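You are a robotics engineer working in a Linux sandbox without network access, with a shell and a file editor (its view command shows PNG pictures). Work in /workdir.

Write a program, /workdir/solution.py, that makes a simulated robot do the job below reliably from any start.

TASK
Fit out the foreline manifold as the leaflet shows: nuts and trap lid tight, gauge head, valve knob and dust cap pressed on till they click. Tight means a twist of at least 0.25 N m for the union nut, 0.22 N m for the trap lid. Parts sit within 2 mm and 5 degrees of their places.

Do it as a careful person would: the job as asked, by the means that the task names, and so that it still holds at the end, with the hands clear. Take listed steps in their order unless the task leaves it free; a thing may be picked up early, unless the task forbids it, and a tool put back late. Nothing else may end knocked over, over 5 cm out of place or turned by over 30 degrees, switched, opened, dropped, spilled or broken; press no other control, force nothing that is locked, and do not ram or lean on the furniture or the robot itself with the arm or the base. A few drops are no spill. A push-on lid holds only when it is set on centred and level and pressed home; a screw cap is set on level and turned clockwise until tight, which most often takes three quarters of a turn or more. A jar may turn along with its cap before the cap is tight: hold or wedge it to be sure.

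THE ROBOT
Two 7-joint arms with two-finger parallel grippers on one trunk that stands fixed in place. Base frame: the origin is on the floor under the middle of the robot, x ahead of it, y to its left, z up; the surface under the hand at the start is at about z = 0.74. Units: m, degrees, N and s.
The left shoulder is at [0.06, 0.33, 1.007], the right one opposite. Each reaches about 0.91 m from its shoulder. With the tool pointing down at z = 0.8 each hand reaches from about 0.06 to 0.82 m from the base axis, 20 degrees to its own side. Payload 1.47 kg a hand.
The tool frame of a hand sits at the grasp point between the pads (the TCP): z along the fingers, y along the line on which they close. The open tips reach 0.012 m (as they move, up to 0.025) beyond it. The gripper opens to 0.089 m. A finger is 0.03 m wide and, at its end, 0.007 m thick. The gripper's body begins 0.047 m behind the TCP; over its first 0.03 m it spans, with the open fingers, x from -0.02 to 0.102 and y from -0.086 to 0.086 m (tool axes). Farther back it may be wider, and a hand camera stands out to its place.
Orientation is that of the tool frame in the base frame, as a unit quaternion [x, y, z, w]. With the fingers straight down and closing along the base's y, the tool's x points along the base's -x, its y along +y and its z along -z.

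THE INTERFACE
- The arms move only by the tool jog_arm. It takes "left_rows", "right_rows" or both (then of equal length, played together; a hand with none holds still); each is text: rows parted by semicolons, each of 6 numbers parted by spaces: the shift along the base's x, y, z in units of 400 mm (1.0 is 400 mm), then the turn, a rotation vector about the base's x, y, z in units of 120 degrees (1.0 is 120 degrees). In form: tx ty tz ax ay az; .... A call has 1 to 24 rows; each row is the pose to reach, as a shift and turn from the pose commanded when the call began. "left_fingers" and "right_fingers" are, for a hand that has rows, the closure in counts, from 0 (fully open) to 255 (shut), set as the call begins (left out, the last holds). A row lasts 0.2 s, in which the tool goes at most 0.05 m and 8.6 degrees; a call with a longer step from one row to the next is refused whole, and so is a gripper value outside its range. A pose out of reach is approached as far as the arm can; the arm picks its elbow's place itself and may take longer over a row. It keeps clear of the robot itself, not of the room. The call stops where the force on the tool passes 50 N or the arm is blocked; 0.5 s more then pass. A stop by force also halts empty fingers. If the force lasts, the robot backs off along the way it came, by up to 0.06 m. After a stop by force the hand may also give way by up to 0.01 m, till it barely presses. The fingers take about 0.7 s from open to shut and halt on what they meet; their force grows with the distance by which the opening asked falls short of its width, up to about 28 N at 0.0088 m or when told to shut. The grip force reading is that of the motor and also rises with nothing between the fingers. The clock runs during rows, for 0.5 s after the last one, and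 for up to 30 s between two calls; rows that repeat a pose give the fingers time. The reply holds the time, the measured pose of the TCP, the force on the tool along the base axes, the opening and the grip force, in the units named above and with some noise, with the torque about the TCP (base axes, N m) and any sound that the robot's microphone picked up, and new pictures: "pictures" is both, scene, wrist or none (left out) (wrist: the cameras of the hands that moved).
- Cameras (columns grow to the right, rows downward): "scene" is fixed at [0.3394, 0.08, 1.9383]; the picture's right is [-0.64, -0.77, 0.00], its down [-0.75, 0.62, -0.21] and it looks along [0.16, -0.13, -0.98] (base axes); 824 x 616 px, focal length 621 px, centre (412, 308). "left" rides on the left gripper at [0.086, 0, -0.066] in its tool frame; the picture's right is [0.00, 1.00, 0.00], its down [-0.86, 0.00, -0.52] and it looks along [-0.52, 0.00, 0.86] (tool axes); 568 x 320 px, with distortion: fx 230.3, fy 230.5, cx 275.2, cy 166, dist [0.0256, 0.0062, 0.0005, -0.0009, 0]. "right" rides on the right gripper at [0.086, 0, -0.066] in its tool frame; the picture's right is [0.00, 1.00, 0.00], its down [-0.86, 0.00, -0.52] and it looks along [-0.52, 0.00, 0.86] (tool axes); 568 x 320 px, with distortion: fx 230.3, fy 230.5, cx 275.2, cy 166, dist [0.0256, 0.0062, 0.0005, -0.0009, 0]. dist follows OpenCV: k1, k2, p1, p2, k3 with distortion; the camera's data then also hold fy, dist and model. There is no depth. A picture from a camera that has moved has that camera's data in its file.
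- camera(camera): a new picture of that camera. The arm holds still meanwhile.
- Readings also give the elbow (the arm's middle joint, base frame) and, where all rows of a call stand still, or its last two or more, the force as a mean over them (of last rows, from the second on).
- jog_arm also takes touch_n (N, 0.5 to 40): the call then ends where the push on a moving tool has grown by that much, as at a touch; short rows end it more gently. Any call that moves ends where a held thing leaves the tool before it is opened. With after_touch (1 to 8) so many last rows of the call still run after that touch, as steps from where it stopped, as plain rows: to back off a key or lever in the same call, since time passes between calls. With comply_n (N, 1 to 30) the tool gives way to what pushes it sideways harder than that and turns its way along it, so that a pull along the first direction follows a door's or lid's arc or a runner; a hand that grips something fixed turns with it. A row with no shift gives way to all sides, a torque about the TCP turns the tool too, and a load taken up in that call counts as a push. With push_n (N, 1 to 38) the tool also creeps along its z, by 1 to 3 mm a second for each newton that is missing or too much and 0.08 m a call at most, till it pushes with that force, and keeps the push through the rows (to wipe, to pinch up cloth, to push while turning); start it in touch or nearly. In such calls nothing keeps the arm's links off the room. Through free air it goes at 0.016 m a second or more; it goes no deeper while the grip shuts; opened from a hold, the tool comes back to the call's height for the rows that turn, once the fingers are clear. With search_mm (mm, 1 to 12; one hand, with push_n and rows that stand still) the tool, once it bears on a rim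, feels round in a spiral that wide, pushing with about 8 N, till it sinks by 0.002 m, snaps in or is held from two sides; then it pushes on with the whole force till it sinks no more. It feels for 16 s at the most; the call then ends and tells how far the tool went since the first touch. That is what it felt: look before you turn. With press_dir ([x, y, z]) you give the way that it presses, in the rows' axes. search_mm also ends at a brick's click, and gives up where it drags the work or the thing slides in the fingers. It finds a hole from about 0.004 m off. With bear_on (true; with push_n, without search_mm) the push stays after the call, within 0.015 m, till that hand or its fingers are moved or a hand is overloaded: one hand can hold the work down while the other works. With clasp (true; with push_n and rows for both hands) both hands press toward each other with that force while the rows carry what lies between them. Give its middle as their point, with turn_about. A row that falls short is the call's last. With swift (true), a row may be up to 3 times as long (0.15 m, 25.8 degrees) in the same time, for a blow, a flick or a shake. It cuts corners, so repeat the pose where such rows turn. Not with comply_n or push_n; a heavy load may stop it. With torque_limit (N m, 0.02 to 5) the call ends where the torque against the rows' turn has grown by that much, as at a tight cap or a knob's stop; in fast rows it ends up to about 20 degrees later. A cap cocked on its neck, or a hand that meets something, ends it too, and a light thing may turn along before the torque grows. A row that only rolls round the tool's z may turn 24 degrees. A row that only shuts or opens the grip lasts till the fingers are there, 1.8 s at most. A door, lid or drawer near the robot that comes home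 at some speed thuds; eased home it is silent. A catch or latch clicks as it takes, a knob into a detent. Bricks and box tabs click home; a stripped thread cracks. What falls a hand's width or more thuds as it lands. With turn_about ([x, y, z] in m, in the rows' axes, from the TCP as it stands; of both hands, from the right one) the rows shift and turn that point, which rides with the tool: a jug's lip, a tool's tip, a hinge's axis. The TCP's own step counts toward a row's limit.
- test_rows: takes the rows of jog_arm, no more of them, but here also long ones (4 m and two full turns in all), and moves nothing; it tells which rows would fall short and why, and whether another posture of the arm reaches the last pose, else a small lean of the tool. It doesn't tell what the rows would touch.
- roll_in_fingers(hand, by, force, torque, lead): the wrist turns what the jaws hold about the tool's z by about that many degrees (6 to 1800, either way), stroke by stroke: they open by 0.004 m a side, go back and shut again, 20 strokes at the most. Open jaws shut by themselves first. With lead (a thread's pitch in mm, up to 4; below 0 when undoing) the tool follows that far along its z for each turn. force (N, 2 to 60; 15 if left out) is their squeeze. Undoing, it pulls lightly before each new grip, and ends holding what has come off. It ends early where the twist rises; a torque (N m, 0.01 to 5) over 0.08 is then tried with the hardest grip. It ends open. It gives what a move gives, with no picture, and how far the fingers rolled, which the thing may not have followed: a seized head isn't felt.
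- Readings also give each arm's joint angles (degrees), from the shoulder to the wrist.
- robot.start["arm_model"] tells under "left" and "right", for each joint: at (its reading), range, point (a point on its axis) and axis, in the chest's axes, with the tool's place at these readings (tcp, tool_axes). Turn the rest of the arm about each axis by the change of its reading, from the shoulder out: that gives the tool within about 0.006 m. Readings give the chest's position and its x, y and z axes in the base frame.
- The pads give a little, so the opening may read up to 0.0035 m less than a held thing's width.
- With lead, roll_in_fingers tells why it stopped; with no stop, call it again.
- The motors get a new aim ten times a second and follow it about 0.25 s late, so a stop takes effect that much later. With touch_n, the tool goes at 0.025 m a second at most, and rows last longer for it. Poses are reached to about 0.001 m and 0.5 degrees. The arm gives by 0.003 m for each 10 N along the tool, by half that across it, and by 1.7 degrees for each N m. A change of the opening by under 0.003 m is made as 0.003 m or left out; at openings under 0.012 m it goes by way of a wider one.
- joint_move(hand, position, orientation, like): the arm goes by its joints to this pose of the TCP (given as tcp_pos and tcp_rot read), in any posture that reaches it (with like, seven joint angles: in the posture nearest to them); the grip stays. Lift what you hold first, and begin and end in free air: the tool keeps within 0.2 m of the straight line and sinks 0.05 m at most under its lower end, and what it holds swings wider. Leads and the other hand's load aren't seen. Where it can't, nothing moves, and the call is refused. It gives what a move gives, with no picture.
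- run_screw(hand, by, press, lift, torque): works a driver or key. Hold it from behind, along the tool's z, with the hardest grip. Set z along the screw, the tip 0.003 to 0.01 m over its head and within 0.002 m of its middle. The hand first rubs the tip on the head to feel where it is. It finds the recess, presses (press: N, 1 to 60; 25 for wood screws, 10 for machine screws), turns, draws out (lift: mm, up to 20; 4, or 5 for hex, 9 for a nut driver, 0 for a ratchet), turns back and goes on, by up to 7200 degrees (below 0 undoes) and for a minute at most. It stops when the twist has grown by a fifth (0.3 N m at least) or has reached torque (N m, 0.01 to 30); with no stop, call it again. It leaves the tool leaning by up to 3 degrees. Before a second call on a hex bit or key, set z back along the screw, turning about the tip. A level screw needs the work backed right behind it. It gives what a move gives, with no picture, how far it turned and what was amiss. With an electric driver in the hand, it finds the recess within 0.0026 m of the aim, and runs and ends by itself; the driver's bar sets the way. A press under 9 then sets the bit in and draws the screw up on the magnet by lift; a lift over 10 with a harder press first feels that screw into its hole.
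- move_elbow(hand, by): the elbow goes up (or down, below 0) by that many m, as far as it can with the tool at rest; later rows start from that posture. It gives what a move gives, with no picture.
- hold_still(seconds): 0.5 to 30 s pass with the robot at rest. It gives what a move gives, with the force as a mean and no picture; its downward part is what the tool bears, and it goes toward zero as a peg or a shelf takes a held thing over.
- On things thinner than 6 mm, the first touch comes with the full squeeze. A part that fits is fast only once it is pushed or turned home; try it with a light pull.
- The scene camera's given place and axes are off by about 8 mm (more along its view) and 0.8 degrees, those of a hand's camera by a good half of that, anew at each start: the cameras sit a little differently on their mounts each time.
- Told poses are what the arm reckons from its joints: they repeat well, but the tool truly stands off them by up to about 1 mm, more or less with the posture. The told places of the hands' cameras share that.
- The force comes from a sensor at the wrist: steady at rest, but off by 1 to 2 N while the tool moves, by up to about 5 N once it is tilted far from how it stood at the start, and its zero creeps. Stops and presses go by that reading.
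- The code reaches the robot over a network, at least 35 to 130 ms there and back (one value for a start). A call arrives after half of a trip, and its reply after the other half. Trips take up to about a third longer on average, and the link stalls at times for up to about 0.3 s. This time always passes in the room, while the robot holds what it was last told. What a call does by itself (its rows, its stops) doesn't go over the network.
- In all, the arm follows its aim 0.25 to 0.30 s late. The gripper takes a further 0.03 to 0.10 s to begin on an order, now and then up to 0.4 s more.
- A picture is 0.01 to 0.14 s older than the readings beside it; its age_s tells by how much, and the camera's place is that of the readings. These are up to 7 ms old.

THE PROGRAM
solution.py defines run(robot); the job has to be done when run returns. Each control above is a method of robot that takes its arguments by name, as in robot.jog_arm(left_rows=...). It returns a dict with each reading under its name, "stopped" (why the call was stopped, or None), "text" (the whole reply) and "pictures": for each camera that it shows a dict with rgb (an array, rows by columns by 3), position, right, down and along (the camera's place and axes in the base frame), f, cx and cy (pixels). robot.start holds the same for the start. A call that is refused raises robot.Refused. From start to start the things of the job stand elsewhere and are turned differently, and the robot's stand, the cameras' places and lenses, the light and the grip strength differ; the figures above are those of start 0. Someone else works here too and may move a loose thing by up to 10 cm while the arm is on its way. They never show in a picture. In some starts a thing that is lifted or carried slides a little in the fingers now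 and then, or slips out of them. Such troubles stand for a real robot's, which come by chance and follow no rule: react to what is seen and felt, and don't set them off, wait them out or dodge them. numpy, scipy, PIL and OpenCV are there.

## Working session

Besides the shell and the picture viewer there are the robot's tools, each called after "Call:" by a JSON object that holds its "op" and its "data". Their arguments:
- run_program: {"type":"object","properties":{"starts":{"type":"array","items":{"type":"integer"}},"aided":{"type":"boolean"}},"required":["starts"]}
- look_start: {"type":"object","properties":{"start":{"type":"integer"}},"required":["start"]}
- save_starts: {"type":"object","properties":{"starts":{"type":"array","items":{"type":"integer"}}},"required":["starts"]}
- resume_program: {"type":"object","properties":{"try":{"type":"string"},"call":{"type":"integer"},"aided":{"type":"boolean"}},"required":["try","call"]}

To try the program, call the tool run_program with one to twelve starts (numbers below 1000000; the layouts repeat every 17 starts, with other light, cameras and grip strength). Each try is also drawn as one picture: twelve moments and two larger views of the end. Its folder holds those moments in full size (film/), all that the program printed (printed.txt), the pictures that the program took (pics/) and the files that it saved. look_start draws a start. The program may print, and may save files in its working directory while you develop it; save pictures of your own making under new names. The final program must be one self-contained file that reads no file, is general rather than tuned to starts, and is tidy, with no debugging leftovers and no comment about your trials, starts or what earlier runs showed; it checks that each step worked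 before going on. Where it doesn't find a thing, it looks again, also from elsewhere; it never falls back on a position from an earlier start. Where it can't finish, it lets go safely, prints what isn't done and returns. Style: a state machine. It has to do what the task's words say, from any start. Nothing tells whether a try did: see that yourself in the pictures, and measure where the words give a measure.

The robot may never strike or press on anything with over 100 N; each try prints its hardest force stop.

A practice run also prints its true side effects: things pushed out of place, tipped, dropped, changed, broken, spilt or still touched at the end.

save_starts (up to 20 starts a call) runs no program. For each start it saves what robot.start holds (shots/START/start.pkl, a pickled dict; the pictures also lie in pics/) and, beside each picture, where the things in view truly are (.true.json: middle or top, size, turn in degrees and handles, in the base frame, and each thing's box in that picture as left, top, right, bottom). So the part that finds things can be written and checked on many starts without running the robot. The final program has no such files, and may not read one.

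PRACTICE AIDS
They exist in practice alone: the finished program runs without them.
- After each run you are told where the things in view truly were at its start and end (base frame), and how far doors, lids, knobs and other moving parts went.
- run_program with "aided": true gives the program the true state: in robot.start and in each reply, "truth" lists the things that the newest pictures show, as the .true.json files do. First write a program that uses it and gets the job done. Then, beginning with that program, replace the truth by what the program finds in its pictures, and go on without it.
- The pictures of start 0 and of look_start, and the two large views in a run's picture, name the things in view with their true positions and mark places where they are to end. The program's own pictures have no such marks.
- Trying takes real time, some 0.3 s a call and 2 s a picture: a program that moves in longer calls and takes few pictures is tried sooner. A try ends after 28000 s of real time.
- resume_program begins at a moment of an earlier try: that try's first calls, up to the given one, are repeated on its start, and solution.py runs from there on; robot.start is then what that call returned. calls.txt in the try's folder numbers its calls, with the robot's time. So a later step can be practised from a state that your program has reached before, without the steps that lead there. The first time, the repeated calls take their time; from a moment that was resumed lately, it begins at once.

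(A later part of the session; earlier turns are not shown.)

```bash
cd /workdir/dev; cat src/f_plan.py
```

```text
# ---------------------------------------------------------------- grips and free ways

@dataclass(frozen=True)
class Hold:
    """The band by which a part is taken: its width, and its lower and upper edge over the part's bottom."""
    width: float
    low: float
    high: float


HOLDS = {kind: Hold(*np.multiply(band, MM)) for kind, band in {
    "drying cartridge": (12.7, 36.5, 46), "small ring": (34.7, 2.5, 8), "large ring": (48.0, 2.5, 8),
    "gauge tube": (23.8, 12, 40), "valve housing": (23.8, 12, 35), "blanking stopper": (19.6, 10, 31),
    "hose nozzle": (23.7, 10, 29), "union nut": (51.0, 7, 24), "trap lid": (57.4, 7, 25),
    "gauge head": (39.1, 10, 36), "valve knob": (34.0, 3, 15), "dust cap": (20.5, 5, 22)}.items()}
PAD = 0.015
HOVER = 0.062


def tip_drop(opening, tilt):
    """How far under the TCP the lowest corner of a finger is."""
    across, along = heading(tilt)
    return tip_reach(opening) * across + PAD * abs(along)


def grip_pose(body, yaw, tilt):
    """The pose in which the shut fingers hold an upright part by its band."""
    hold, (cos, sin) = HOLDS[body.kind], heading(tilt)
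    behind = min(PAD * cos, 0.25 * (hold.high - hold.low) * cos / max(sin, 1e-6))
    low = hold.low - (MM if tilt else 0)
    corner = body.base + np.append(-behind * heading(yaw), low)
    pose = Pose(corner, yaw, tilt)
    return pose.shifted(pose.axes @ [PAD, 0, -tip_reach(hold.width)])


@lru_cache(maxsize=None)
def pinch(kind, lean, tilts):
    """How an upset part is held well at both tilts of the tool: its place in the tool's frame, and its width.

    The lean, at the first tilt, is toward the camera. The pads stay off the bench and off a flange.
    """
    shape, (cos, sin), best = SHAPES[kind], heading(lean), (3 * MM, None)
    frames = [Pose(np.zeros(3), 0.0, tilt).axes for tilt in tilts]
    part = Body(kind, np.zeros(3), np.array([sin, 0, cos]) @ frames[0])
    shifts = np.stack(np.meshgrid(np.arange(-20, 21), 0, np.arange(-25, 9)), -1).reshape(-1, 1, 3) * MM
    for (radius, low), (_, length) in zip(shape.corners, shape.runs):
        if length < 5 * MM:
            continue
        tip = UP * tip_reach(2 * radius)
        finger = Block(tip, np.eye(3), (-PAD, 0, -0.05), (PAD, 1e-6, 0)).skin(4 * MM)
        wall = np.outer(np.linspace(low, low + length, 25), part.axis)
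        bases = tip + shifts - wall[12]
        along = (finger - bases) @ part.axis
        aside, wider = np.linalg.norm(np.cross(finger - bases, part.axis), axis=2), shape.radius_at(along)
        flange = ((wider > radius + MM) & (aside < wider)).any(1)
        over = np.min([((finger - bases) @ frame[2]).min(1) + part.extent(-frame[2]) for frame in frames], 0)
        line = bases + wall - tip
        depth = np.minimum(PAD - np.abs(line[..., 0]), -line[..., 2]).clip(0, 5 * MM).mean(1) / (5 * MM)
        worth = depth * length + 0.3 * np.minimum(over, 5 * MM) - 0.02 * np.abs(shifts[:, 0, 0])
        worth[flange | (over < 2 * MM)] = 0
        if worth.max() > best[0]:
            best = worth.max(), (Body(kind, bases[worth.argmax(), 0], part.axis), 2 * radius)
    return best[1]


def setting_pose(load, spot, yaw, tilt):
    """The pose in which a part in the fingers rests on a spot."""
    pose = Pose(np.zeros(3), yaw, tilt)
    return pose.shifted(spot - pose.holding(load).foot)


def skin_of(opening, load=None):
    """Points on the hand and on the part in it, in the tool's frame."""
    points = hand_skin(round(opening, 3))
    if load is None:
        return points
    rings = [circle(load.shape.radius, 16) + UP * z for z in (0, load.shape.height)]
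    return np.concatenate([points, np.concatenate(rings) @ load.frame.T + load.base])


class Terrain:
    """What the hand has to keep clear of. Beyond the work area low things may stand unseen."""

    def __init__(self, manifold, leaflet, area, bodies):
        self.manifold, self.leaflet, self.area = manifold, leaflet, area
        posts = []
        for body in bodies:
            shape = body.shape
            if not body.upright:
                posts.append((*body.middle[:2], body.spread, body.top))
                continue
            upper = shape.corners[shape.corners[:, 1] > shape.wall, 0].max(initial=0.0)
            posts += [(*body.base[:2], shape.radius, body.base[2] + shape.wall),
                      (*body.base[:2], upper, body.base[2] + shape.height)]
        self.posts = np.array(posts)
        self.screens = manifold.blocks()[:1] + [box_round(body, 0) for body in bodies if body.top > BENCH + 0.04]

    def clearance(self, points):
        """The least distance from any of the points to anything but the bench itself."""
        points = points[points[:, 2] < BENCH + 0.3]
        if not len(points):
            return 1.0
        sheet = (points - self.leaflet.origin) @ self.leaflet.axes
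        gaps = [np.max([-sheet[:, 0], np.abs(sheet[:, 1]) - Leaflet.HALF,
                        points[:, 2] - BENCH - 0.27], 0).min() - 4 * MM]
        points = points[points[:, 2] < BENCH + 0.16]
        if len(points):
            for block in self.manifold.blocks():
                local = (points - block.origin) @ block.axes
                outside = np.maximum(np.maximum(block.low - local, local - block.high), 0)
                gaps.append(np.linalg.norm(outside, axis=1).min())
            within = 0.09 - (points[:, :2] @ self.area[:, :2].T + self.area[:, 2]).max(1)
            gaps.append(np.maximum(np.maximum(within, points[:, 2] - BENCH - 0.11), 6 * MM).min())
            near = ((self.posts[:, :2] > points[:, :2].min(0) - 0.06)
                    & (self.posts[:, :2] < points[:, :2].max(0) + 0.06)).all(1)
            for x, y, radius, top in self.posts[near]:
                low = points[points[:, 2] < top + 0.03]
                aside = np.maximum(np.hypot(low[:, 0] - x, low[:, 1] - y) - radius, 0)
                gaps.append(np.hypot(aside, np.maximum(low[:, 2] - top, 0)).min(initial=1.0))
        return float(min(gaps))


@dataclass(eq=False)
class Grip:
    """A way for an arm to take a part off the bench. To turn it over, it sets it down at a later tilt."""
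    arm: Arm
    body: Body
    pose: Pose
    width: float
    later_tilt: float = 0.0
    opening: float = 0.0
    clearance: float = 0.0
    cost: float = 0.0

    @property
    def above(self):
        """The pose over it with the finger tips higher than any loose part."""
        return self.pose.at_height(BENCH + HOVER + tip_drop(self.opening, self.pose.tilt))

    @property
    def low_down(self):
        """Whether the tips come so near the bench that they feel for it first."""
        return not self.body.upright or HOLDS[self.body.kind].low < 0.02


def hidden_share(body, pose, terrain):
    """How much of a part the manifold hides from the camera of a hand at this pose."""
    points = body.middle + np.concatenate([circle(body.shape.radius, 8) + UP * z * body.shape.height
                                           for z in (-0.4, 0.2)])
    return float(np.any([block.hides(points, pose.carry(CAMERA)) for block in terrain.screens], 0).mean())


def hand_clearance(arm, pose, skin, terrain):
    return terrain.clearance(np.concatenate([pose.carry(skin), arm.forearm(pose)]))


def plain_grip(arm, body, yaw, tilt, later_tilt):
    """A grip by the part's sides, or by its ends if it lies across the hand. None if the pads find no hold."""
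    toward = float(body.axis[:2] @ heading(yaw))
    if body.upright:
        pose, width = grip_pose(body, yaw, tilt), HOLDS[body.kind].width
    elif body.lying and abs(toward) < 0.3:
        width = body.shape.height
        pose = Pose(body.foot + UP * (tip_drop(width, tilt) + 3 * MM), yaw, tilt)
    else:
        held = pinch(body.kind, round(body.lean) * (1 if toward >= 0 else -1), (tilt, later_tilt))
        if held is None:
            return None
        pose = Pose(body.base, yaw, tilt)
        pose, width = pose.shifted(-pose.axes @ held[0].base), held[1]
    return Grip(arm, body, pose, width, later_tilt)


def try_grip(arm, body, terrain, yaw, tilt, later_tilt):
    """The best grip at this yaw and tilt, or None where the arm cannot make one."""
    plain, found = plain_grip(arm, body, yaw, tilt, later_tilt), []
    if plain is None or not arm.lifts_from(plain.pose):
        return None
    ahead, closing, _ = plain.pose.axes.T
    by_ends = abs(body.axis @ closing) > 0.7
    wide = body.extent(closing) + body.extent(-closing) if plain.low_down else plain.width
    asides = [0] + [7, -7] * (tilt == 0 and not body.lying)
    if body.lying and tilt == later_tilt and (by_ends or body.shape.wall == body.shape.height):
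        asides += [7, -7, 12, -12]
    for aside, play in itertools.product(asides, (0.016, 0.009)):
        grip = replace(plain, pose=plain.pose.shifted(unit(ahead * [1, 1, 0]) * aside * MM), opening=wide + play)
        lowest = grip.pose.at_height(BENCH + tip_drop(grip.opening, tilt)) if grip.low_down else grip.pose
        grip.clearance = hand_clearance(arm, lowest, skin_of(grip.opening), terrain)
        if grip.clearance > 2.5 * MM:
            grip.cost = (60 * MM / min(grip.clearance, 0.016) + abs(tilt) * (0.3 if tilt == later_tilt else 0.05)
                         + max(abs(arm.twist(grip.pose)) - 110, 0) / 12 + abs(wrap(yaw - arm.pose.yaw)) / 120
                         + 1.5 * (play < 0.012) + 0.7 * abs(aside) + 8 * by_ends)
            found.append(grip)
        if grip.clearance > 8 * MM:
            break
    return min(found, key=lambda grip: grip.cost, default=None)


def grip_yaws(arm, body, step, lying_step):
    if body.lying:
        return bearing(body.axis) + np.arange(0, 360, lying_step)
    return arm.aim(body.middle) + np.arange(-140, 141, step)


def grips(arm, body, terrain, tilts):
    """The ways to take a part at the least tilt that allows a good one, the best first."""
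    found = []
    for tilt in tilts:
        found += filter(None, (try_grip(arm, body, terrain, yaw, tilt, tilt)
                               for yaw in grip_yaws(arm, body, 10, 90)))
        if any(grip.clearance > 8 * MM for grip in found):
            break
    return sorted(found, key=lambda grip: grip.cost)


def turning_grips(arm, body, terrain):
    """The ways to take an upset part so that a change of the hand's tilt turns it toward upright."""
    shape, now, found = body.shape, round(body.lean), []
    for low in (0, -15, -30):
        for high in {45, 62, *(low + now - rest for rest in shape.rests if 30 < now - rest < 60)}:
            lean = abs(now - high + low)
            rest, worst = shape.falls_to(lean), shape.falls_to(lean + 8 * (lean not in shape.rests))
            for yaw in grip_yaws(arm, body, 20, 180) if rest < lean + 6 and worst < now - 30 else ():
                backward = body.lying and body.axis[:2] @ heading(yaw) < 0
                grip = try_grip(arm, body, terrain, yaw, *((high, low) if backward else (low, high)))
                if grip:
                    grip.cost += (abs(lean - rest) + worst - rest) / 5
                    found.append(grip)
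    return sorted(found, key=lambda grip: grip.cost)


def landings(arm, spot, tilt, opening, terrain, least):
    """The poses at a tilt in which an arm can set its load on a spot."""
    for twist in sorted((0, 45, -45, 80, -80, 120, -120), key=lambda twist: abs(twist - arm.twist(arm.pose))):
        pose = setting_pose(arm.load, spot, arm.aim(spot) + twist, tilt)
        if arm.lifts_from(pose) and hand_clearance(arm, pose, skin_of(opening, arm.load), terrain) > least:
            yield pose


def viewpoints(grip, terrain):
    """Poses from which to look at a part before taking it, the best first.

    The camera measures best across its view, and the fingers centre the part along the other
    way. So a part that is to go straight to its port is best seen from the side.
    """
    arm, found = grip.arm, []
    over = Pose(grip.body.foot + UP * (HOVER + tip_reach(grip.opening)), grip.pose.yaw)
    for turn, rise in itertools.product((90, -90, 0, 45, -45), (0, 0.03, 0.06)):
        pose = replace(over, yaw=over.yaw + turn).shifted(UP * rise)
        if (arm.reaches(pose.shifted(UP * 0.02)) and turn not in [entry[1] for entry in found]
                and terrain.clearance(pose.carry(skin_of(grip.opening))) > 8 * MM):
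            askew = abs(turn) / 90 if grip.body.lying else 1 - abs(turn) / 90
            found.append((3 * askew + 30 * rise + 10 * hidden_share(grip.body, pose, terrain)
                          + abs(arm.twist(pose) - arm.wrist_angle) / 200, turn, pose))
    return [entry[2] for entry in sorted(found, key=lambda entry: entry[0])[:2]] + [grip.above]


def cross_over(arm, goal, terrain, opening=None):
    """Takes the hand up as far as need be, and across to over a pose."""
    start = arm.pose
    skin = skin_of(max(arm.opening, opening or 0.0), arm.load)
    skin = skin[skin[:, 2] > (-0.13 if max(start.tilt, goal.tilt) < 30 else -0.3)]
    count = int(apart(start.position, goal.position) / 0.015 + abs(arm.twist(goal) - arm.wrist_angle) / 8
                + abs(goal.tilt - start.tilt) / 8) + 2
    way = np.concatenate([pose.at_height(0.0).carry(skin)
                          for pose in arm.path(start, goal, np.linspace(0, 1, count))])
    height = max(BENCH + 0.06 - way[:, 2].min(), min(start.position[2], goal.position[2]))
    while terrain.clearance(way + UP * height) < (0.016 if arm.load else 0.01) and height < BENCH + 0.33:
        height += 0.008
    if start.position[2] < height - 2 * MM:
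        arm.go(start.at_height(height))
    arm.swing(goal.at_height(max(height, goal.position[2])), opening)


def gets_over(arm, goal, terrain, opening=None):
    """Sets the hand upright and takes it over a pose; returns whether the arm got there."""
    try:
        if arm.pose.tilt:
            cross_over(arm, arm.upright(arm.pose), terrain)
        cross_over(arm, goal, terrain, opening)
    except FellShort:
        return False
    return True


def go_aloft(arm, terrain):
    """Takes the hand high over the bench, if need be just straight up."""
    lofty = arm.lofty(arm.pose)
    if not arm.parked and not gets_over(arm, lofty, terrain):
        arm.slide(arm.pose.at_height(lofty.position[2]))


def travel(arm, goal, terrain, opening=None):
    """Takes the hand to a pose in free air, in the arm's plain posture.

    It travels upright and tilts on the spot, since the wrist may else turn over.
    """
    near, upright = arm.pose.is_near(goal) and not arm.parked, arm.upright(goal)
    if not near:
        if arm.parked or not gets_over(arm, upright, terrain, opening) or arm.contorted:
            go_aloft(arm, terrain)
            with suppress(arm.robot.Refused):
                arm.jump(arm.lofty(goal))
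            arm.parked = False
            cross_over(arm, upright, terrain, opening)
        arm.raise_elbow()
    if near or goal.tilt:
        cross_over(arm, goal, terrain, opening)
    if np.linalg.norm(arm.position - goal.position) > 2 * MM:
        arm.go(goal, 0.03)


# ---------------------------------------------------------------- camera calibration

def bore_marks(view, manifold, search):
    """Where the middles of the small ports' rims show in a view."""
    marks = []
    for port in SMALL_PORTS:
        socket = manifold.socket(port)
        rim = socket.base + UP * socket.shape.height
        if view.sees(rim + circle(0.015, 8)).all() and view.pixel_size(rim) < 2.6 * MM:
            body, quality = fit_edges(view, socket, LEVEL * 3 * MM, search)
            if quality > 0.3:
                marks.append((view, port, view.project(body.base + UP * body.shape.height)))
    return marks


def adjust(marks, manifold, camera_doubt, manifold_doubt):
    """The camera's correction and the manifold's place that agree best with the marks."""
    doubts = np.concatenate([np.repeat(camera_doubt, 3), manifold_doubt])

    def solution(x):
        values = x * doubts
        return values[:6], Manifold(manifold.origin + values[6:9], manifold.angle + values[9])

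    def misses(x):
        correction, placed = solution(x)
        for view in {mark[0] for mark in marks}:
            view.correct(correction)
        return np.concatenate([(view.project(placed.at(0, PORTS[port], RIM)) - pixel) / 0.4
                               for view, port, pixel in marks] + [x])

    x = least_squares(misses, np.zeros(10), loss="soft_l1", f_scale=2.0).x
    return (*solution(x), 0.4 * float(np.median(np.abs(misses(x)[:-10]))) if marks else np.inf)
```

```bash
cd /workdir/dev; sed -n 1,420p src/g_job.py
```

```text
# ---------------------------------------------------------------- the job

@dataclass(frozen=True)
class Fit:
    """Heights of a part's bottom over the rim of its port, and how it is made fast.

    It meets its mate at `entry` if it is off centre. It is on once it has passed `on`, comes to
    rest at `seat` and ends at `home`. The finger tips feel its top when they are open by `span`;
    if they get deeper than its top by more than `slack`, it is not there.
    """
    entry: float
    on: float
    seat: float
    home: float
    span: float = 0.0
    slack: float = 3 * MM
    torque: float = 0.0
    clicks: bool = False
    snug: bool = False

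    @property
    def pressed(self):
        return self.clicks or self.snug

    def is_on(self, depth):
        return self.home - 2.5 * MM < depth < self.on


def fit(*heights, **fastening):
    return Fit(*np.multiply(heights, MM), **fastening)


FITS = {
    "drying cartridge": fit(0, -8, -8, -34, snug=True),
    "small ring": fit(0, -1.4, -3, -3), "large ring": fit(0, -1.4, -3, -3, 28),
    "gauge tube": fit(8, 5.9, 5, 5), "valve housing": fit(8, 5.9, 5, 5),
    "blanking stopper": fit(8, 5.9, 5, 5), "hose nozzle": fit(8, 5.9, 5, 5),
    "union nut": fit(0.3, -0.9, -2.5, -9, 34, 2.2, torque=0.25),
    "trap lid": fit(0.3, -0.9, -2.5, -9, torque=0.22),
    "gauge head": fit(56.5, 55, 54, 47, clicks=True),
    "valve knob": fit(50.7, 46.5, 43.3, 41.8, clicks=True),
    "dust cap": fit(56, 48, 37, 35.6, 0, 1.2, clicks=True),
}
LEAFLET_STEPS = (
    (2, "drying cartridge", "trap"),
    (3, "large ring", "trap"), *((3, "small ring", port) for port in SMALL_PORTS),
    (4, "gauge tube", "gauge"), (4, "valve housing", "vent"),
    (4, "blanking stopper", "spare"), (4, "hose nozzle", "pump"),
    (5, "trap lid", "trap"), *((5, "union nut", port) for port in SMALL_PORTS),
    (6, "gauge head", "gauge"), (6, "valve knob", "vent"), (6, "dust cap", "pump"),
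)
TILTS = tuple(range(0, 66, 5))
PITCH = 2.2 * MM
TRIES = 30


@dataclass(eq=False)
class Task:
    """One part for one port. Its body is the part once it is on, or seems to lie `astray` beside its seat.

    It is `fast` when it is screwed or pressed home.
    """
    step: int
    kind: str
    port: str
    body: Body = None
    astray: bool = False
    fast: bool = False
    done: bool = False
    tries: int = 0
    misfits: int = 0

    def __str__(self):
        return f"{self.kind} on the {self.port} port"


class Job:
    """The state machine. Each state is a method that returns the next one, or None at the end."""

    def __init__(self, robot):
        readings = dict(robot.start)
        self.robot = robot
        self.arms = [Arm(robot, side, readings) for side in ("right", "left")]
        self.tasks = [Task(*entry) for entry in LEAFLET_STEPS]
        self.manifold = self.leaflet = None
        self.overviews = []
        self.scene_marks, self.scene_correction = [], np.zeros(6)
        self.loose, self.footprint = [], []
        self.upset, self.lookouts = set(), {}
        self.spurned, self.barred, self.refuted = [], [], []
        self.stems = {}
        self.arm, self.task, self.grip = None, self.tasks[0], None
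        self.level, self.relay, self.misfit = BENCH, False, False

    def run(self, first=None):
        state = self.find_work
        state = first or state  #dev
        while state and self.task.tries <= TRIES:
            dev("STATE", state.__name__, self.task, self.arm and self.arm.side)  #dev
            try:
                state = state()
            except (Trouble, self.robot.Refused) as trouble:
                print(f"setback: {trouble}")
                state = self.recover(trouble)
        self.finish()

    # ------------------------------------------------------------ what is known

    @property
    def open_tasks(self):
        return [task for task in self.tasks if not task.done]

    def on_port(self, task, depth):
        socket = self.manifold.socket(task.port)
        return Body(task.kind, socket.base + UP * (socket.shape.height + depth))

    def built(self, finished=False):
        """The ports with what is on them now, or with what will be on them in the end."""
        return ([self.manifold.socket(port) for port in PORTS]
                + [task.body or self.on_port(task, FITS[task.kind].home)
                   for task in self.tasks if task.body or finished])

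    def stack_top(self, port):
        return max([self.manifold.socket(port).top]
                   + [task.body.top for task in self.tasks if task.port == port and task.body])

    def doubt_port(self, port):
        """Has the last part on a port examined again, unless it is fast."""
        for task in [task for task in self.tasks if task.port == port and task.body][-1:]:
            task.done = task.done and task.fast

    def work_area(self):
        """The edges of the part of the bench that is known to hold only things of the job."""
        corners = [self.manifold.at(x, y, 0) for x in (-0.1, 0.1) for y in (-0.21, 0.21)]
        corners += self.footprint + [s.body.foot for s in self.loose if s.worth > 1.05]
        return ConvexHull(np.array(corners)[:, :2]).equations

    def loose_but(self, body):
        return [s for s in self.loose if body is None or apart(s.body.middle, body.middle) > 0.012]

    def terrain(self, without=None, finished=False):
        loose = [s.body for s in self.loose_but(without)]
        return Terrain(self.manifold, self.leaflet, self.work_area(), self.built(finished) + loose)

    def hidden_by(self, arm):
        """The share of the bench that an arm hides from the scene camera."""
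        eye = np.array(self.robot.start["pictures"]["scene"]["position"])
        floor = disc_grid(np.array([0.5, 0.0, BENCH]), 0.35, 0.03)
        return np.any([block.hides(floor, eye) for block in arm.blocks()], 0).mean()

    def scene(self):
        """A picture of the scene, with the arms where they hide least of it."""
        for arm in self.arms:
            self.park(arm)
        nearest, hidden = max(self.arms, key=self.hidden_by), []
        while len(hidden) < len(nearest.berths) and min(hidden, default=1) > 0.2:
            self.park(nearest, len(hidden))
            hidden.append(self.hidden_by(nearest))
        dev("HIDDEN", hidden)  #dev
        self.park(nearest, np.argmin(hidden))
        picture = self.robot.camera(camera="scene")["pictures"]["scene"]
        return View(picture, self.scene_correction, [block for arm in self.arms for block in arm.blocks()])

    def survey(self, view, middle, radius, extra=()):
        """Brings the list of loose parts up to date within a circle; returns what the view shows there."""
        blocks = self.manifold.blocks() + self.leaflet.blocks()
        bench = Bench(view, self.manifold, blocks + [box_round(body) for body in [*self.built(), *extra]])
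        places = disc_grid(np.append(middle[:2], BENCH), radius, 4 * MM)
        places = places[(self.manifold.from_edge(places) > -0.02) & view.inside(view.project(places))]
        within = [s for s in self.loose if apart(s.body.middle, middle) < radius - 0.01]
        known = [s.body for s in within if view.pixel_size(s.body.middle) < CLOSE_PIXEL]
        shown = [s for s in within if bench.share_shown(s.body) > 0.8]
        seen = bench.parts(places, dict.fromkeys(task.kind for task in self.tasks if not task.body),
                           self.upset, known)
        seen = [s for s in seen if not any(alike(s.body, body) for body in self.refuted)]
        dev("SEEN", [(s.body.kind, s.body.foot[:2].round(4).tolist(), round(s.body.lean), round(s.colours, 2), round(s.edges, 2), round(s.share, 2)) for s in seen])  #dev
        better = [new for new in seen if not any(touching(new.body, old.body) and new.share < min(0.8, old.share)
                                                 for old in self.loose)]
        gone = [old for old in shown if not any(touching(new.body, old.body) for new in seen)]
        self.loose = better + [old for old in self.loose
                               if old not in gone and not any(touching(new.body, old.body) for new in better)]
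        return seen

    def wanted(self, kind):
        return [task for task in self.tasks if task.kind == kind and not task.body]

    def sightings(self, kind):
        """The likeliest loose parts of a kind, no more than are still wanted."""
        found = sorted((s for s in self.loose if s.body.kind == kind), key=lambda s: -s.worth)
        return [s.body for s in found[:len(self.wanted(kind))]]

    def lose(self, body):
        """Forgets where a part was, and has it sought from there outward."""
        self.loose = self.loose_but(body)
        self.lookouts[body.kind] = ([(body.middle, twist) for twist in (0, 130, -130)]
                                    + self.round_of_lookouts(body.middle))

    def round_of_lookouts(self, first):
        """Spots to look at with a twist of the hand for each; None stands for the scene camera."""
        spots = [self.manifold.at(x, y, 0) for x in (-0.16, 0.05) for y in np.linspace(-0.4, 0.4, 5)]
        twist = (20, 130, -70, -130, 70)[self.task.tries % 5]
        return [None] + [(spot, twist) for spot in sorted(spots, key=lambda spot: apart(spot, first))]

    # ------------------------------------------------------------ moves that several states use

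    def park(self, arm, berth=0):
        spot = arm.berths[berth]
        if np.linalg.norm(arm.position - spot) > 0.02:
            if self.leaflet:
                go_aloft(arm, self.terrain())
            arm.jump(Pose(spot, arm.aim(spot) + np.clip(arm.wrist_angle, -90, 90)))
        arm.parked = True

    def use(self, arm):
        for other in self.arms:
            if other is not arm:
                self.park(other)
        self.arm = arm

    def port_yaw(self, point):
        """The yaw at a port: the fingers close across the manifold, clear of the next ports."""
        twists = wrap(self.manifold.angle + np.array([90, -90]) - self.arm.aim(point))
        costs = np.abs(twists) + 1000 * (np.abs(twists) > 135) + np.abs(twists - self.arm.wrist_angle)
        return self.arm.aim(point) + twists[costs.argmin()]

    def serves(self, arm, port):
        """Whether an arm works at a port: with ease, or because the other one is no nearer."""
        stretches = {one: one.stretch(Pose(self.manifold.at(0, PORTS[port], 0.17), 0.0)) for one in self.arms}
        return stretches[arm] < max(0.615, min(stretches.values()) + 0.004)

    def servers(self, port):
        return [arm for arm in self.arms if port in arm.rims]

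    # ------------------------------------------------------------ states: finding the work

    def find_work(self):
        views = [self.scene()]
        manifold, contrast = find_manifold(views[0])
        lookouts = [(arm, y, twist) for twist in (140, -100) for y in (0.1, 0.35) for arm in self.arms]
        while contrast < 0.9 and lookouts:
            arm, y, twist = lookouts.pop(0)
            self.use(arm)
            arm.parked = False
            arm.jump(arm.within_reach(np.array([0.5, y * np.sign(arm.shoulder[1]), BENCH + 0.32]), twist))
            views.append(arm.look())
            manifold, contrast = max((manifold, contrast), find_manifold(views[-1]), key=lambda pair: pair[1])
        if contrast < 0.6:
            print("the manifold is not to be seen")
            return None
        self.manifold, self.leaflet = manifold, find_leaflet(views, manifold)
        dev("MANIFOLD", manifold, contrast, self.leaflet)  #dev
        self.overviews, self.scene_marks = views, bore_marks(views[0], manifold, 4 * MM)
        return self.calibrate

    def calibrate(self):
        """Learns how each camera sits, and where each hand finds the rims of its ports."""
        for arm in sorted(self.arms, key=lambda arm: apart(arm.shoulder, self.manifold.origin)):
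            if not arm.rims and any(self.serves(arm, port) for port in PORTS):
                self.calibrate_arm(arm)
        for port in PORTS:
            if not self.servers(port):
                print(f"no hand reaches the {port} port")
                return None
        self.scene_correction = adjust(self.scene_marks, self.manifold, (0.007, 0.008), [1e-5] * 4)[0]
        self.overviews[0].correct(self.scene_correction)
        self.leaflet = find_leaflet(self.overviews, self.manifold)
        dev("LEAFLET", self.leaflet, self.scene_correction)  #dev
        self.survey(self.overviews[0], self.manifold.origin, 0.66)
        self.footprint = [s.body.foot for s in self.loose if s.worth > 1.05]
        return self.choose

    def calibrate_arm(self, arm):
        self.use(arm)
        nearest = min(SMALL_PORTS, key=lambda port: apart(self.manifold.socket(port).base, arm.shoulder))
        anchor = self.manifold.at(0, np.clip(PORTS[nearest], -0.1, 0.02), 0.19 + 0.02 * (self.task.tries % 3))
        doubt, views, marks = (0.004, 0.006), [], []
        for twist in np.array([110, 0, -110]) * (1 if arm.wrist_angle > 0 else -1):
            travel(arm, arm.within_reach(anchor, twist), self.terrain(), 0.085)
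            views.append(arm.look())
            guess, contrast = find_manifold(views[-1], self.manifold)
            if contrast > 0.45:
                marks += bore_marks(views[-1], guess, 5 * MM)
        correction, placed, miss = adjust(marks, self.manifold, doubt, (0.02, 0.02, 0.001, 1.5))
        dev("CAL1", arm.side, len(marks), miss, correction, placed)  #dev
        if len(marks) < 4 or miss > 1:
            raise Trouble(f"the {arm.side} camera does not show the ports clearly")
        self.manifold = Manifold(np.append(placed.origin[:2], BENCH), placed.angle)
        self.overviews += views
        felt = {port: self.feel_port(port) for port in PORTS if self.serves(arm, port)}
        rise = np.mean([height - self.manifold.socket(port).top for port, (_, height) in felt.items()])
        placed = Manifold(self.manifold.origin + UP * rise, placed.angle)
        views = views + [view for pair, _ in felt.values() for view in pair]
        for search in (5 * MM, 2.5 * MM, 2.5 * MM):
            for view in views:
                view.correct(correction)
            marks = [mark for view in views for mark in bore_marks(view, placed, search)]
            correction, placed, miss = adjust(marks, placed, doubt, (0.005, 0.005, 0.0001, 0.5))
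        for port, (pair, height) in felt.items():
            socket = placed.socket(port)
            fits = [fit_edges(view, socket, LEVEL * 2 * MM, 2 * MM) for view in pair]
            clear = min(quality for _, quality in fits) > 0.25
            middle = np.mean([body.base for body, _ in fits], 0) if clear else socket.base
            arm.rims[port] = np.append(middle[:2], height)
            dev("PORT", port, arm.rims[port], [(((b.base - socket.base)[:2] * 1e3).round(2).tolist(), round(q, 2)) for b, q in fits])  #dev
        dev("CAL2", arm.side, len(marks), miss, correction, placed)  #dev
        arm.correction = correction
        self.manifold = Manifold(np.append(placed.origin[:2], BENCH), placed.angle)

    def feel_port(self, port):
        """Views of a port from two opposite sides, whose errors cancel, and the felt height of its rim."""
        arm, socket = self.arm, self.manifold.socket(port)
        top, opening = np.append(socket.base[:2], socket.top), 2 * socket.shape.radius - 0.013
        pose = Pose(top + UP * 0.06, arm.aim(top) + (90 if arm.wrist_angle > 0 else -90))
        travel(arm, pose, self.terrain(), 0.07)
        views = [arm.look()]
        arm.roll(-2 * arm.twist(pose))
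        views.append(arm.look())
        touch = Pose(top + UP * tip_reach(opening), arm.pose.yaw)
        arm.go(touch.shifted(UP * 0.008), 0.015, opening=opening)
        if not arm.feel_down(touch, 4 * MM):
            raise Trouble(f"the rim of the {port} port is not where it seemed")
        return views, arm.position[2] - tip_reach(arm.opening)

    # ------------------------------------------------------------ states: choosing and finding a part

    def onward_grips(self, task, body, terrain):
        """The grips that bring a part on: straight to its port, or toward upright if it is upset."""
        if body.upright:
            return [grip for arm in self.servers(task.port) for grip in grips(arm, body, terrain, [0])]
        return [grip for arm in self.arms for grip in turning_grips(arm, body, terrain)]

    def price(self, grip):
        failures = sum(arm is grip.arm and apart(pose.position, grip.pose.position) < 0.03
                       and abs(wrap(pose.yaw - grip.pose.yaw)) < 35 for arm, pose in self.spurned)
        return grip.cost + 3 * (grip.arm is not self.arm) + 30 * (not grip.arm.rims) + 12 * failures

    def relays(self, task, body):
        """Options of price, task, grip and whether the part is set down on the bench again."""
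        terrain = self.terrain(body)
        return [(self.price(grip) + 15 + 3 * task.tries * (task.port not in arm.rims), task, grip, True)
                for arm in self.arms for grip in grips(arm, body, terrain, TILTS)]

    def step_options(self, tasks):
        """The options for the parts of one step, as far as the first task that has a good one."""
        options = []
        for task in tasks:
            for body in self.sightings(task.kind):
                way = 10 * apart(body.middle, self.manifold.socket(task.port).base)
                found = [(self.price(grip), task, grip, not body.upright)
                         for grip in self.onward_grips(task, body, self.terrain(body))]
                if not any(option[0] < 18 for option in found):
                    found += self.relays(task, body)
                options += [(price + way, *rest) for price, *rest in found]
            if any(option[0] < 12 for option in options):
                break
        return options

    def early_options(self):
        """The options for fetching a part that the fitted manifold would shut in."""
        for task in self.open_tasks:
            for body in self.sightings(task.kind) * (task.tries < 2):
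                terrain = self.terrain(body, finished=True)
                if not any(grip.clearance > 7 * MM
                           for arm in self.arms for grip in grips(arm, body, terrain, TILTS)):
                    options = self.relays(task, body)
                    if options:
                        return options
        return []

    def clearing_options(self, body):
        """The options for moving away the parts that stand next to one."""
        return [option for task in self.open_tasks for other in self.sightings(task.kind)
                if 0 < apart(other.middle, body.middle) < 0.085 for option in self.relays(task, other)]

    def choose(self):
        """Picks the next part of the leaflet's present step, and the hand and grip for it."""
        checkpoint(self)  #dev
        if not self.open_tasks:
            return None
        for self.task in self.open_tasks:
            if self.task.body:
                return self.examine
        tasks = [task for task in self.open_tasks if task.step == self.open_tasks[0].step]
        for self.task in tasks:
            if len(self.sightings(self.task.kind)) < len(self.wanted(self.task.kind)):
                return self.search
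            self.lookouts.pop(self.task.kind, None)
        body = self.sightings(self.task.kind)[0]
        before_fittings = tasks[0].step == 4 and len(tasks) == len(SMALL_PORTS)
        options = ((before_fittings and self.early_options()) or self.step_options(tasks)
                   or self.clearing_options(body))
        if not options:
            self.lose(body)
            raise Trouble(f"no hand can get at the {body.kind}")
        _, self.task, self.grip, self.relay = min(options, key=lambda option: option[0])
        self.task.tries += 1
        dev("CHOSE", self.task, self.grip.arm.side, self.grip.body.foot.round(4), "lean %.0f yaw %.0f tilt %.0f clr %.1f cost %.1f" % (self.grip.body.lean, self.grip.pose.yaw, self.grip.pose.tilt, self.grip.clearance * 1e3, self.grip.cost), "relay" * self.relay, self.grip.later_tilt)  #dev
        return self.approach

    def search(self):
        """Looks for a missing part from the next lookout."""
        kind, origin = self.task.kind, self.manifold.origin
        if kind not in self.lookouts:
            self.task.tries += 1
            self.lookouts[kind] = self.round_of_lookouts(origin)
        lookouts = self.lookouts[kind]
        if not lookouts:
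            del self.lookouts[kind]
            self.upset.add(kind)
            self.refuted.clear()
            self.task.tries += 2
            for task in self.wanted(kind):
                task.body = self.on_port(task, FITS[kind].seat)
            raise Trouble(f"the {kind} is not to be seen")
        lookout = lookouts.pop(0)
        if lookout is None:
            self.survey(self.scene(), origin, 0.66)
        else:
```

```bash
cd /workdir/dev; sed -n 421,850p src/g_job.py
```

```text
            spot, twist = np.append(lookout[0][:2], BENCH + 0.19), lookout[1]
            self.use(min(self.arms, key=lambda arm: apart(arm.shoulder, spot) + (not arm.rims)
                         + 0.15 * (arm is not self.arm)))
            travel(self.arm, self.arm.within_reach(spot, twist), self.terrain(), 0.085)
            self.survey(self.arm.look(), spot, 0.22)
        return self.choose

    def approach(self):
        """Looks at the part from just above it, since it may have been moved."""
        grip, arm, old = self.grip, self.grip.arm, self.grip.body
        self.use(arm)
        for pose in viewpoints(grip, self.terrain()):
            travel(arm, pose, self.terrain(), grip.opening)
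            seen = [s.body for s in self.survey(arm.look(), old.middle, 0.13)
                    if s.body.kind == old.kind and apart(s.body.middle, old.middle) < 0.02]
            if seen or not any(s.body is old for s in self.loose):
                break
        if not seen:
            self.lose(old)
            self.refuted.append(old)
            raise Trouble(f"the {old.kind} is not where it was seen")
        body, yaw = seen[0], grip.pose.yaw
        if body.lying:
            yaw += wrap(4 * (bearing(body.axis) - yaw)) / 4
        self.grip = (body.axis @ old.axis > 0.9 and abs(body.lean - old.lean) < 5
                     and try_grip(arm, body, self.terrain(body), yaw, grip.pose.tilt, grip.later_tilt))
        dev("AGAIN", ((body.middle - old.middle) * 1e3).round(1), self.grip and round(self.grip.clearance * 1e3, 1))  #dev
        if self.grip and self.grip.clearance > 0.6 * min(grip.clearance, 0.01):
            return self.take
        self.loose = self.loose_but(body) + [Sighting(body, 1.0, 0.5, 1.0)]
        return self.choose

    # ------------------------------------------------------------ states: taking and carrying

    def shut_on(self, body, width):
        """Grips a part, which the fingers centre between them."""
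        arm = self.arm
        opening = arm.opening
        arm.set_fingers(0.0)
        reached = arm.opening
        if abs(reached - width) > 2.5 * MM:
            arm.set_fingers(opening)
            raise Trouble(f"the fingers shut to {reached / MM:.0f} mm on the {body.kind}")
        closing = arm.axes[:, 1]
        arm.take_up(body.moved(closing * ((arm.position - body.middle) @ closing)))

    def take(self):
        """Feels the bench beside the part and grips the part at a known height over it."""
        grip, arm, rise = self.grip, self.arm, 0.0
        self.spurned.append((arm, grip.pose))
        travel(arm, grip.above, self.terrain(), grip.opening)
        self.lose(grip.body)
        lowest = grip.pose.at_height(BENCH + tip_drop(arm.opening, grip.pose.tilt))
        if arm.feel_down(lowest, 3 * MM) if grip.low_down else arm.slide(grip.pose, 5 * MM, touch_n=4):
            rise = arm.position[2] - lowest.position[2]
            if rise > 3.3 * MM:
                raise Trouble(f"a finger met something over the {grip.body.kind}")
        dev("LEVEL", round(BENCH + rise, 4), arm.read("wrist_force"), (arm.position - grip.pose.position).round(4))  #dev
        arm.go(grip.pose.shifted(UP * rise), 0.015)
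        self.shut_on(grip.body.moved(UP * rise), grip.width)
        dev("HELD", grip.body.kind, "w %.4f" % arm.opening, (arm.load.base * 1e3).round(1))  #dev
        sabotage(self)  #dev
        self.spurned.pop()
        self.level, self.misfit = BENCH + rise, False
        return self.set_down if self.relay else self.carry

    def over_port(self, height, offset=(0.0, 0.0), yaw=None):
        """The pose that holds the part's bottom at this height over its port's rim."""
        arm = self.arm
        offset = np.add(offset, self.stems.get(self.task.port, 0.0))
        pose = Pose(arm.rims[self.task.port] + [*offset, height], arm.pose.yaw if yaw is None else yaw)
        return pose.shifted(-pose.axes @ arm.load.base)

    def carry(self):
        rim = self.arm.rims[self.task.port]
        clear = self.stack_top(self.task.port) - rim[2] + 0.02
        travel(self.arm, self.over_port(clear, yaw=self.port_yaw(rim)), self.terrain())
        return self.seat

    def roomy_spots(self, radius):
        """Spots of the work area with room for a part, the handiest first."""
        area, spots = self.work_area(), disc_grid(self.manifold.origin, 0.5, 0.018)
        spots = spots[(spots[:, :2] @ area[:, :2].T + area[:, 2]).max(1) < -0.025]
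        local = (spots - self.manifold.origin) @ level_axes(self.manifold.angle)
        room = np.linalg.norm(np.maximum(np.abs(local[:, :2]) - [0.05, 0.22], 0), axis=1)
        for body in [s.body for s in self.loose] + self.barred:
            room = np.minimum(room, np.linalg.norm((spots - body.middle)[:, :2], axis=1) - body.spread)
        costs = (0.5 / room.clip(MM, 0.085) + 0.4 / self.manifold.from_edge(spots).clip(MM, 0.14)
                 + 6 * np.linalg.norm(spots - self.arm.position, axis=1) + 20 * (local[:, 0] > 0.02))
        return [spots[k] for k in np.argsort(costs) if room[k] > radius + 0.012]

    def free_pose(self):
        """A pose for setting the held part down, if may be where it can be brought on."""
        arm, grip = self.arm, self.grip
        now, later, spots = self.terrain(), self.terrain(finished=True), self.roomy_spots(grip.body.spread)
        demands = ((9 * MM, later), (3 * MM, now), (3 * MM, None))
        tilts = [grip.later_tilt] * (len(self.barred) < 4) + [grip.pose.tilt]
        port = self.manifold.socket(self.task.port).base
        for tilt, (least, terrain) in itertools.product(tilts, demands):
            for spot in spots if terrain else sorted(spots, key=lambda spot: apart(spot, port)):
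                for pose in landings(arm, spot, tilt, grip.opening, now, least):
                    body = settled(pose.holding(arm.load))
                    if terrain is None or any(onward.clearance > least
                                              for onward in self.onward_grips(self.task, body, terrain)):
                        return pose
                    if not body.lying:
                        break
        self.barred.clear()
        raise Trouble(f"there is no room to set the {arm.load.kind} down")

    def set_down(self):
        """Sets the held part on a spot that it has seen to be free, to be taken afresh."""
        arm, opening, pose = self.arm, self.grip.opening, self.free_pose()
        place = settled(pose.holding(arm.load))
        self.barred.append(place)
        travel(arm, pose.shifted(UP * HOVER), self.terrain())
        if pose.tilt < 50:
            self.survey(arm.look(), place.middle, 0.11, [arm.held, arm.held.moved(-UP * 0.012)])
            if self.terrain().clearance(pose.carry(skin_of(opening, arm.load))) < 2 * MM:
                raise Trouble("something stands where the bench seemed free")
        touched = arm.feel_down(pose, 4 * MM)
        dev("DOWN", touched, arm.held.foot.round(4), round(arm.held.lean), round(pose.tilt), round(arm.twist(pose)), arm.read("joint angles"))  #dev
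        if not touched or arm.held.foot[2] > BENCH + 0.018:
            arm.go(pose.shifted(UP * HOVER))
            raise Trouble("the bench is not free there")
        if self.misfit and arm.held.foot[2] < self.level + 1.2 * MM:
            self.note_misfit()
        self.misfit = False
        self.barred.clear()
        self.refuted.clear()
        self.loose.append(Sighting(settled(arm.held), 1.0, 0.7, 1.0))
        arm.let_go(opening)
        arm.go(pose.shifted(UP * HOVER), 0.02)
        return self.choose

    # ------------------------------------------------------------ states: fitting a part

    def depth(self):
        return float(self.arm.held.base[2] - self.arm.rims[self.task.port][2])

    def lower(self, offset):
        """Lowers the part, aiming afresh on the way, until it meets something."""
        way, above = FITS[self.task.kind], FITS[self.task.kind].entry + 2.5 * MM
        heights = np.linspace(self.depth(), above, int(abs(self.depth() - above) / 0.02) + 3)[1:]
        stages = [(height, 4 * MM) for height in heights]
        if way.entry - way.seat > 0.012:
            stages += [(way.entry - 3 * MM, MM), (way.seat + 2 * MM, 2.5 * MM)]
        for height, pace in stages + [(way.seat - 4 * MM, MM)]:
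            if self.arm.slide(self.over_port(height, offset), pace, touch_n=3.5 if pace == MM else 4):
                return

    def goes_on(self, offset):
        """Tries to set the part on at an offset.

        Only over a mate that is clamped does the hand feel round for the way in: it would drag a loose one.
        """
        arm, way = self.arm, FITS[self.task.kind]
        self.lower(offset)
        dev("SEAT", self.task.kind, (offset * 1e3).round(1), "depth %.1f" % (self.depth() * 1e3), ((arm.held.base - arm.rims[self.task.port])[:2] * 1e3).round(2))  #dev
        if way.pressed and way.on <= self.depth() < way.entry + 0.015:
            if way.snug:
                arm.push(self.over_port(way.home, offset), 17)
            else:
                outcome = arm.send([STILL] * 2, push_n=12, search_mm=3)
                dev("FELT", "depth %.1f" % (self.depth() * 1e3), ((arm.held.base - arm.rims[self.task.port])[:2] * 1e3).round(2), outcome)  #dev
                return "sank" in (outcome or "") or arm.clicked
        return way.is_on(self.depth())

    def seat(self):
        """Sets the part on. One that stops too high has mostly slid in the fingers, and is taken afresh.

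        If it had not slid, it is tried a little to each side the next time. A nut or lid that
        stops a little too high may have caught its thread all the same, so it is let go and gauged.
        """
        arm, task, way = self.arm, self.task, FITS[self.task.kind]
        arm.clicked, offsets = False, [np.zeros(3)]
        if task.misfits and not way.clicks:
            offsets += list(circle(0.9 * MM, 4) if task.misfits % 2 else circle(1.6 * MM, 6))
        for offset in offsets:
            if self.goes_on(offset[:2]):
                task.body = self.on_port(task, min(self.depth(), way.entry) if way.pressed else way.seat)
                arm.let_go(HOLDS[task.kind].width + 0.011)
                return self.screw if way.torque else self.press if way.pressed else self.check
            if not way.on <= self.depth() < way.entry + 2 * MM or way.clicks:
                break
            arm.go(self.over_port(way.entry + 4 * MM, offset[:2]), 5 * MM)
        self.misfit = True
        if way.torque and way.entry + MM < self.depth() < 0.012 and not task.misfits:
            task.body = self.on_port(task, self.depth())
            arm.let_go(HOLDS[task.kind].width + 0.011)
            return self.gauge
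        self.draw_off()
        raise Trouble(f"the {task} does not go on")

    def draw_off(self):
        """Lifts the part off its port slowly, since it may have caught there."""
        self.arm.go(self.arm.pose.shifted(UP * 0.014), 1.5 * MM)

    def twist_felt(self, zero):
        return float(self.arm.read("wrist_torque")[2] - zero)

    def screw(self):
        """Turns the nut or lid down stroke by stroke, and then by small steps to well over its torque."""
        arm, task, way, hold = self.arm, self.task, FITS[self.task.kind], HOLDS[self.task.kind]
        rim = arm.rims[task.port]
        ahead = (task.body.base[2] - self.on_port(task, way.home).base[2]) / PITCH * 360
        while ahead > -1100:
            arm.set_fingers(hold.width + 0.011)
            arm.roll(150 - arm.wrist_angle)
            height = way.home + max(ahead, 0) / 360 * PITCH + hold.low + tip_reach(hold.width)
            arm.go(Pose(rim + UP * height, arm.pose.yaw))
            zero = self.twist_felt(0.0)
            arm.set_fingers(0.0)
            if abs(arm.opening - hold.width) > 2.5 * MM:
                arm.set_fingers(hold.width + 0.011)
                raise Trouble(f"the {task} is not square in the fingers")
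            start = arm.wrist_angle
            while arm.wrist_angle > -140:
                free = ahead - (start - arm.wrist_angle) - 100
                pace = 10.0 if free > 10 else 2.0
                angle = min(arm.wrist_angle + 150, 16 * pace, max(free, 32))
                stopped = arm.roll(-angle, pace, angle / 360 * PITCH, torque_limit=0.15)
                dev("TURN", round(ahead - start + arm.wrist_angle), arm.read("wrist_torque"), arm.read("wrist_force"), bool(stopped))  #dev
                if stopped and self.tighten(zero):
                    dev("TIGHT", round(ahead - start + arm.wrist_angle))  #dev
                    arm.set_fingers(hold.width + 0.011)
                    task.body, task.fast = self.on_port(task, way.home), True
                    return self.check
            ahead -= start - arm.wrist_angle
        arm.set_fingers(hold.width + 0.011)
        raise Trouble(f"the {task} does not come tight")

    def tighten(self, zero):
        """Turns on by small steps; returns whether the twist has passed the torque asked for."""
        arm, torque, twists = self.arm, FITS[self.task.kind].torque, []
        while len(twists) < 12 and arm.wrist_angle > -168:
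            arm.roll(-2.0, 1.1)
            twists.append(self.twist_felt(zero))
            dev("NUDGE", round(arm.wrist_angle, 1), round(twists[-1], 2), arm.read("wrist_force"))  #dev
            if twists[-1] > 1.45 * torque:
                return True
            if len(twists) >= 5 and max(twists[-3:]) < 0.08:
                break
        return len(twists) >= 4 and min(twists[-4:]) > 1.15 * torque

    def tips_on(self, depth):
        """The pose in which the finger tips touch the top of the part when its bottom is at this depth."""
        kind, rim = self.task.kind, self.arm.rims[self.task.port]
        height = depth + SHAPES[kind].height + tip_reach(FITS[kind].span)
        return Pose(rim + [*np.add((0, 0), self.stems.get(self.task.port, 0.0)), height], self.port_yaw(rim))

    def feel_top(self):
        """The depth at which the finger tips find the part, or None if it is not on its port."""
        arm, task, way = self.arm, self.task, FITS[self.task.kind]
        thought = task.body.base[2] - self.on_port(task, 0.0).base[2]
        above = self.tips_on(max(way.entry, thought) + 0.012)
        if apart(arm.position, above.position) > 0.012:
            travel(arm, above, self.terrain())
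        else:
            arm.go(replace(above, yaw=arm.pose.yaw), 0.015)
            arm.roll(arm.twist(above) - arm.wrist_angle)
        arm.set_fingers(way.span)
        touched = arm.feel_down(self.tips_on(thought), thought - way.home + way.slack + 3 * MM)
        depth = arm.position[2] - self.tips_on(0.0).position[2]
        dev("TOP", task.kind, touched, "depth %.1f" % (depth * 1e3))  #dev
        return depth if touched and depth > way.home - way.slack else None

    def press(self):
        """Presses the part home with the shut finger tips, harder and harder until it clicks."""
        arm, task, way = self.arm, self.task, FITS[self.task.kind]
        if self.feel_top() is None:
            raise Trouble(f"the {task} is not under the fingers")
        home = self.tips_on(way.home)

        def enough(force):
            return force > 15 and (arm.clicked if way.clicks else arm.position[2] < home.position[2] + 0.5 * MM)

        short = arm.push(home.shifted(-UP * 4 * MM), 41, enough) - home.position[2]
        dev("PRESSED", task.kind, "depth %.1f" % ((way.home + short) * 1e3), arm.clicked)  #dev
        arm.go(home.shifted(UP * (short + 0.012)), 0.01)
        task.body = self.on_port(task, way.home + max(short, 0.0))
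        if short > (2.5 * MM if arm.clicked else 1.2 * MM):
            raise Trouble(f"the {task} does not go home")
        task.fast = True
        return self.check

    def view_port(self):
        """A view of the task's port from over it, and the things that may hide the part there."""
        arm, task = self.arm, self.task
        rim = arm.rims[task.port]
        over = Pose(np.append(rim[:2], self.stack_top(task.port) + 0.04), arm.pose.yaw)
        if apart(arm.position, rim) > 0.012:
            travel(arm, replace(over, yaw=self.port_yaw(rim)), self.terrain())
        else:
            arm.go(over, 0.02)
        arm.set_fingers(0.07)
        return arm.look(), [body for body in self.built() if body is not task.body
                            and body.top > rim[2] + FITS[task.kind].home]

    def check(self):
        """Looks at the part on its port; where the picture leaves doubt, it is examined."""
        task, rim = self.task, self.arm.rims[self.task.port]
        view, others = self.view_port()
        expected = Body(task.kind, rim + UP * FITS[task.kind].home)
        body, quality = fit_edges(view, expected, np.concatenate([LEVEL * MM, RISE * 0.5 * MM, TIP * 0.04]),
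                                  2 * MM, others)
        if task.kind == "union nut":
            kind = next(other.kind for other in self.tasks if other.port == task.port and other.step == 4)
            stem, clear = fit_edges(view, Body(kind, rim + UP * FITS[kind].home), LEVEL * MM, 2 * MM, [body])
            self.stems[task.port] = (stem.base - rim)[:2].clip(-1.3 * MM, 1.3 * MM) * (clear > 0.3)
            dev("STEM", kind, ((stem.base - rim) * 1e3).round(2), round(clear, 2))  #dev
        dev("CHECK", task.kind, ((body.middle - expected.middle) * 1e3).round(2), "lean %.1f q %.2f" % (body.lean, quality))  #dev
        if quality < 0.3 or body.lean > 3 or np.linalg.norm(body.middle - expected.middle) > 1.8 * MM:
            return self.examine
        return self.tick_off

    def examine(self):
        """Looks whether a doubtful part lies beside its seat; if not, it is gauged by touch."""
        task, way = self.task, FITS[self.task.kind]
        self.use(min(self.servers(task.port), key=lambda arm: arm is not self.arm))
        if task.fast or task.astray:
            task.astray = False
            return self.gauge
        (view, others), rim = self.view_port(), self.arm.rims[task.port]
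        shifts, freedoms = disc_grid(0, 0.022, MM), np.concatenate([LEVEL * 2 * MM, RISE * MM, TIP * 0.1])
        _, seated = fit_edges(view, Body(task.kind, rim + UP * way.seat), LEVEL * MM, 2 * MM, others)
        guesses = [Body(task.kind, rim + UP * way.entry).moved(0, turn) for turn in [0 * UP, *circle(0.2, 6)]]
        body, quality = max((fit_edges(view, guess.moved(shifts[view.match_edges(guess, shifts).argmax()]),
                                       freedoms, 0, others) for guess in guesses), key=lambda fit: fit[1])
        dev("ASTRAY", task.kind, ((body.base - rim) * 1e3).round(1), "lean %.1f q %.2f seated %.2f" % (body.lean, quality, seated))  #dev
        if quality < max(0.36, seated + 0.06) or (apart(body.middle, rim) < 4.5 * MM and body.lean < 7):
            return self.gauge
        task.tries += 2
        task.body, task.astray = Body(task.kind, np.append(body.middle[:2], rim[2] + way.entry)), True
        return self.take_off

    def gauge(self):
        """Feels how high a doubtful part stands on its port, and goes on by that."""
        task, way = self.task, FITS[self.task.kind]
        self.arm.clicked, depth = False, self.feel_top()
        self.arm.go(self.arm.pose.shifted(UP * 0.012), 0.01)
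        if depth is None:
            self.lose(task.body)
            self.upset.add(task.kind)
            task.body, task.fast = None, False
            for port in PORTS:
                self.doubt_port(port)
            raise Trouble(f"the {task.kind} is not on its port")
        if depth < way.home + 1.4 * MM and task.fast == bool(way.torque or way.pressed):
            return self.tick_off
        task.tries += 2
        task.body = Body(task.kind, self.arm.rims[task.port] + UP * (depth - 0.7 * MM))
        if way.torque and way.is_on(depth):
            return self.screw
        return self.press if way.pressed and depth < way.entry + 0.5 * MM else self.take_off

    def take_off(self):
        """Takes a part that does not sit right off its port again."""
        arm, task, body = self.arm, self.task, self.task.body
        self.grip = Grip(arm, body, grip_pose(body, arm.pose.yaw, 0), HOLDS[task.kind].width,
                         opening=2 * body.shape.radius + 0.014)
        arm.go(self.grip.pose.at_height(arm.position[2]), opening=self.grip.opening)
        arm.set_fingers(self.grip.opening)
        if arm.slide(self.grip.pose, 3 * MM, touch_n=4) and arm.position[2] > self.grip.pose.position[2] + 2 * MM:
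            raise Trouble(f"a finger met something beside the {task}")
        self.shut_on(body, self.grip.width)
        task.body, task.astray, task.fast = None, False, False
        self.upset.add(task.kind)
        self.draw_off()
        return self.set_down

    def tick_off(self):
        self.task.done = True
        print(f"done: {self.task}")
        return self.choose

    # ------------------------------------------------------------ setbacks and the end

    def recover(self, trouble):
        """Counts a setback and picks the state that makes it good."""
        self.task.tries += 1
        if not all(self.servers(port) for port in PORTS):
            self.task.tries += 4
            return self.calibrate if self.manifold else self.find_work
        if isinstance(trouble, Dropped):
            self.note_drop(self.arm.held)
            self.arm.load = None
        return self.set_down if self.arm.load else self.choose

    def note_misfit(self):
        """A part that sat well in the fingers did not go on: it may be upside down, or its mate amiss."""
        self.task.misfits += 1
        self.upset.add(self.task.kind)
        if self.task.misfits > 1:
            self.doubt_port(self.task.port)

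    def note_drop(self, body):
        """A part that fell may lie any way up, and may have landed on a port or knocked what is on one."""
        self.lose(body)
        self.upset.add(body.kind)
        self.refuted.clear()
        for port in PORTS:
            distance = apart(self.manifold.socket(port).base, body.middle)
            if port == self.task.port and distance < 0.04 and not self.relay:
                self.task.body = self.on_port(self.task, FITS[body.kind].seat)
            elif distance < 0.07:
                self.doubt_port(port)

    def finish(self):
        for arm in self.arms if self.manifold else ():
            try:
                if arm.load:
                    self.set_down()
                self.park(arm)
            except (Trouble, self.robot.Refused) as trouble:
                print(f"the {arm.side} hand stays where it is: {trouble}")
        for task in self.open_tasks:
            print(f"not done: {task}")
        if not self.open_tasks:
            print("the manifold is fitted out")


def run(robot):
    Job(robot).run()
```

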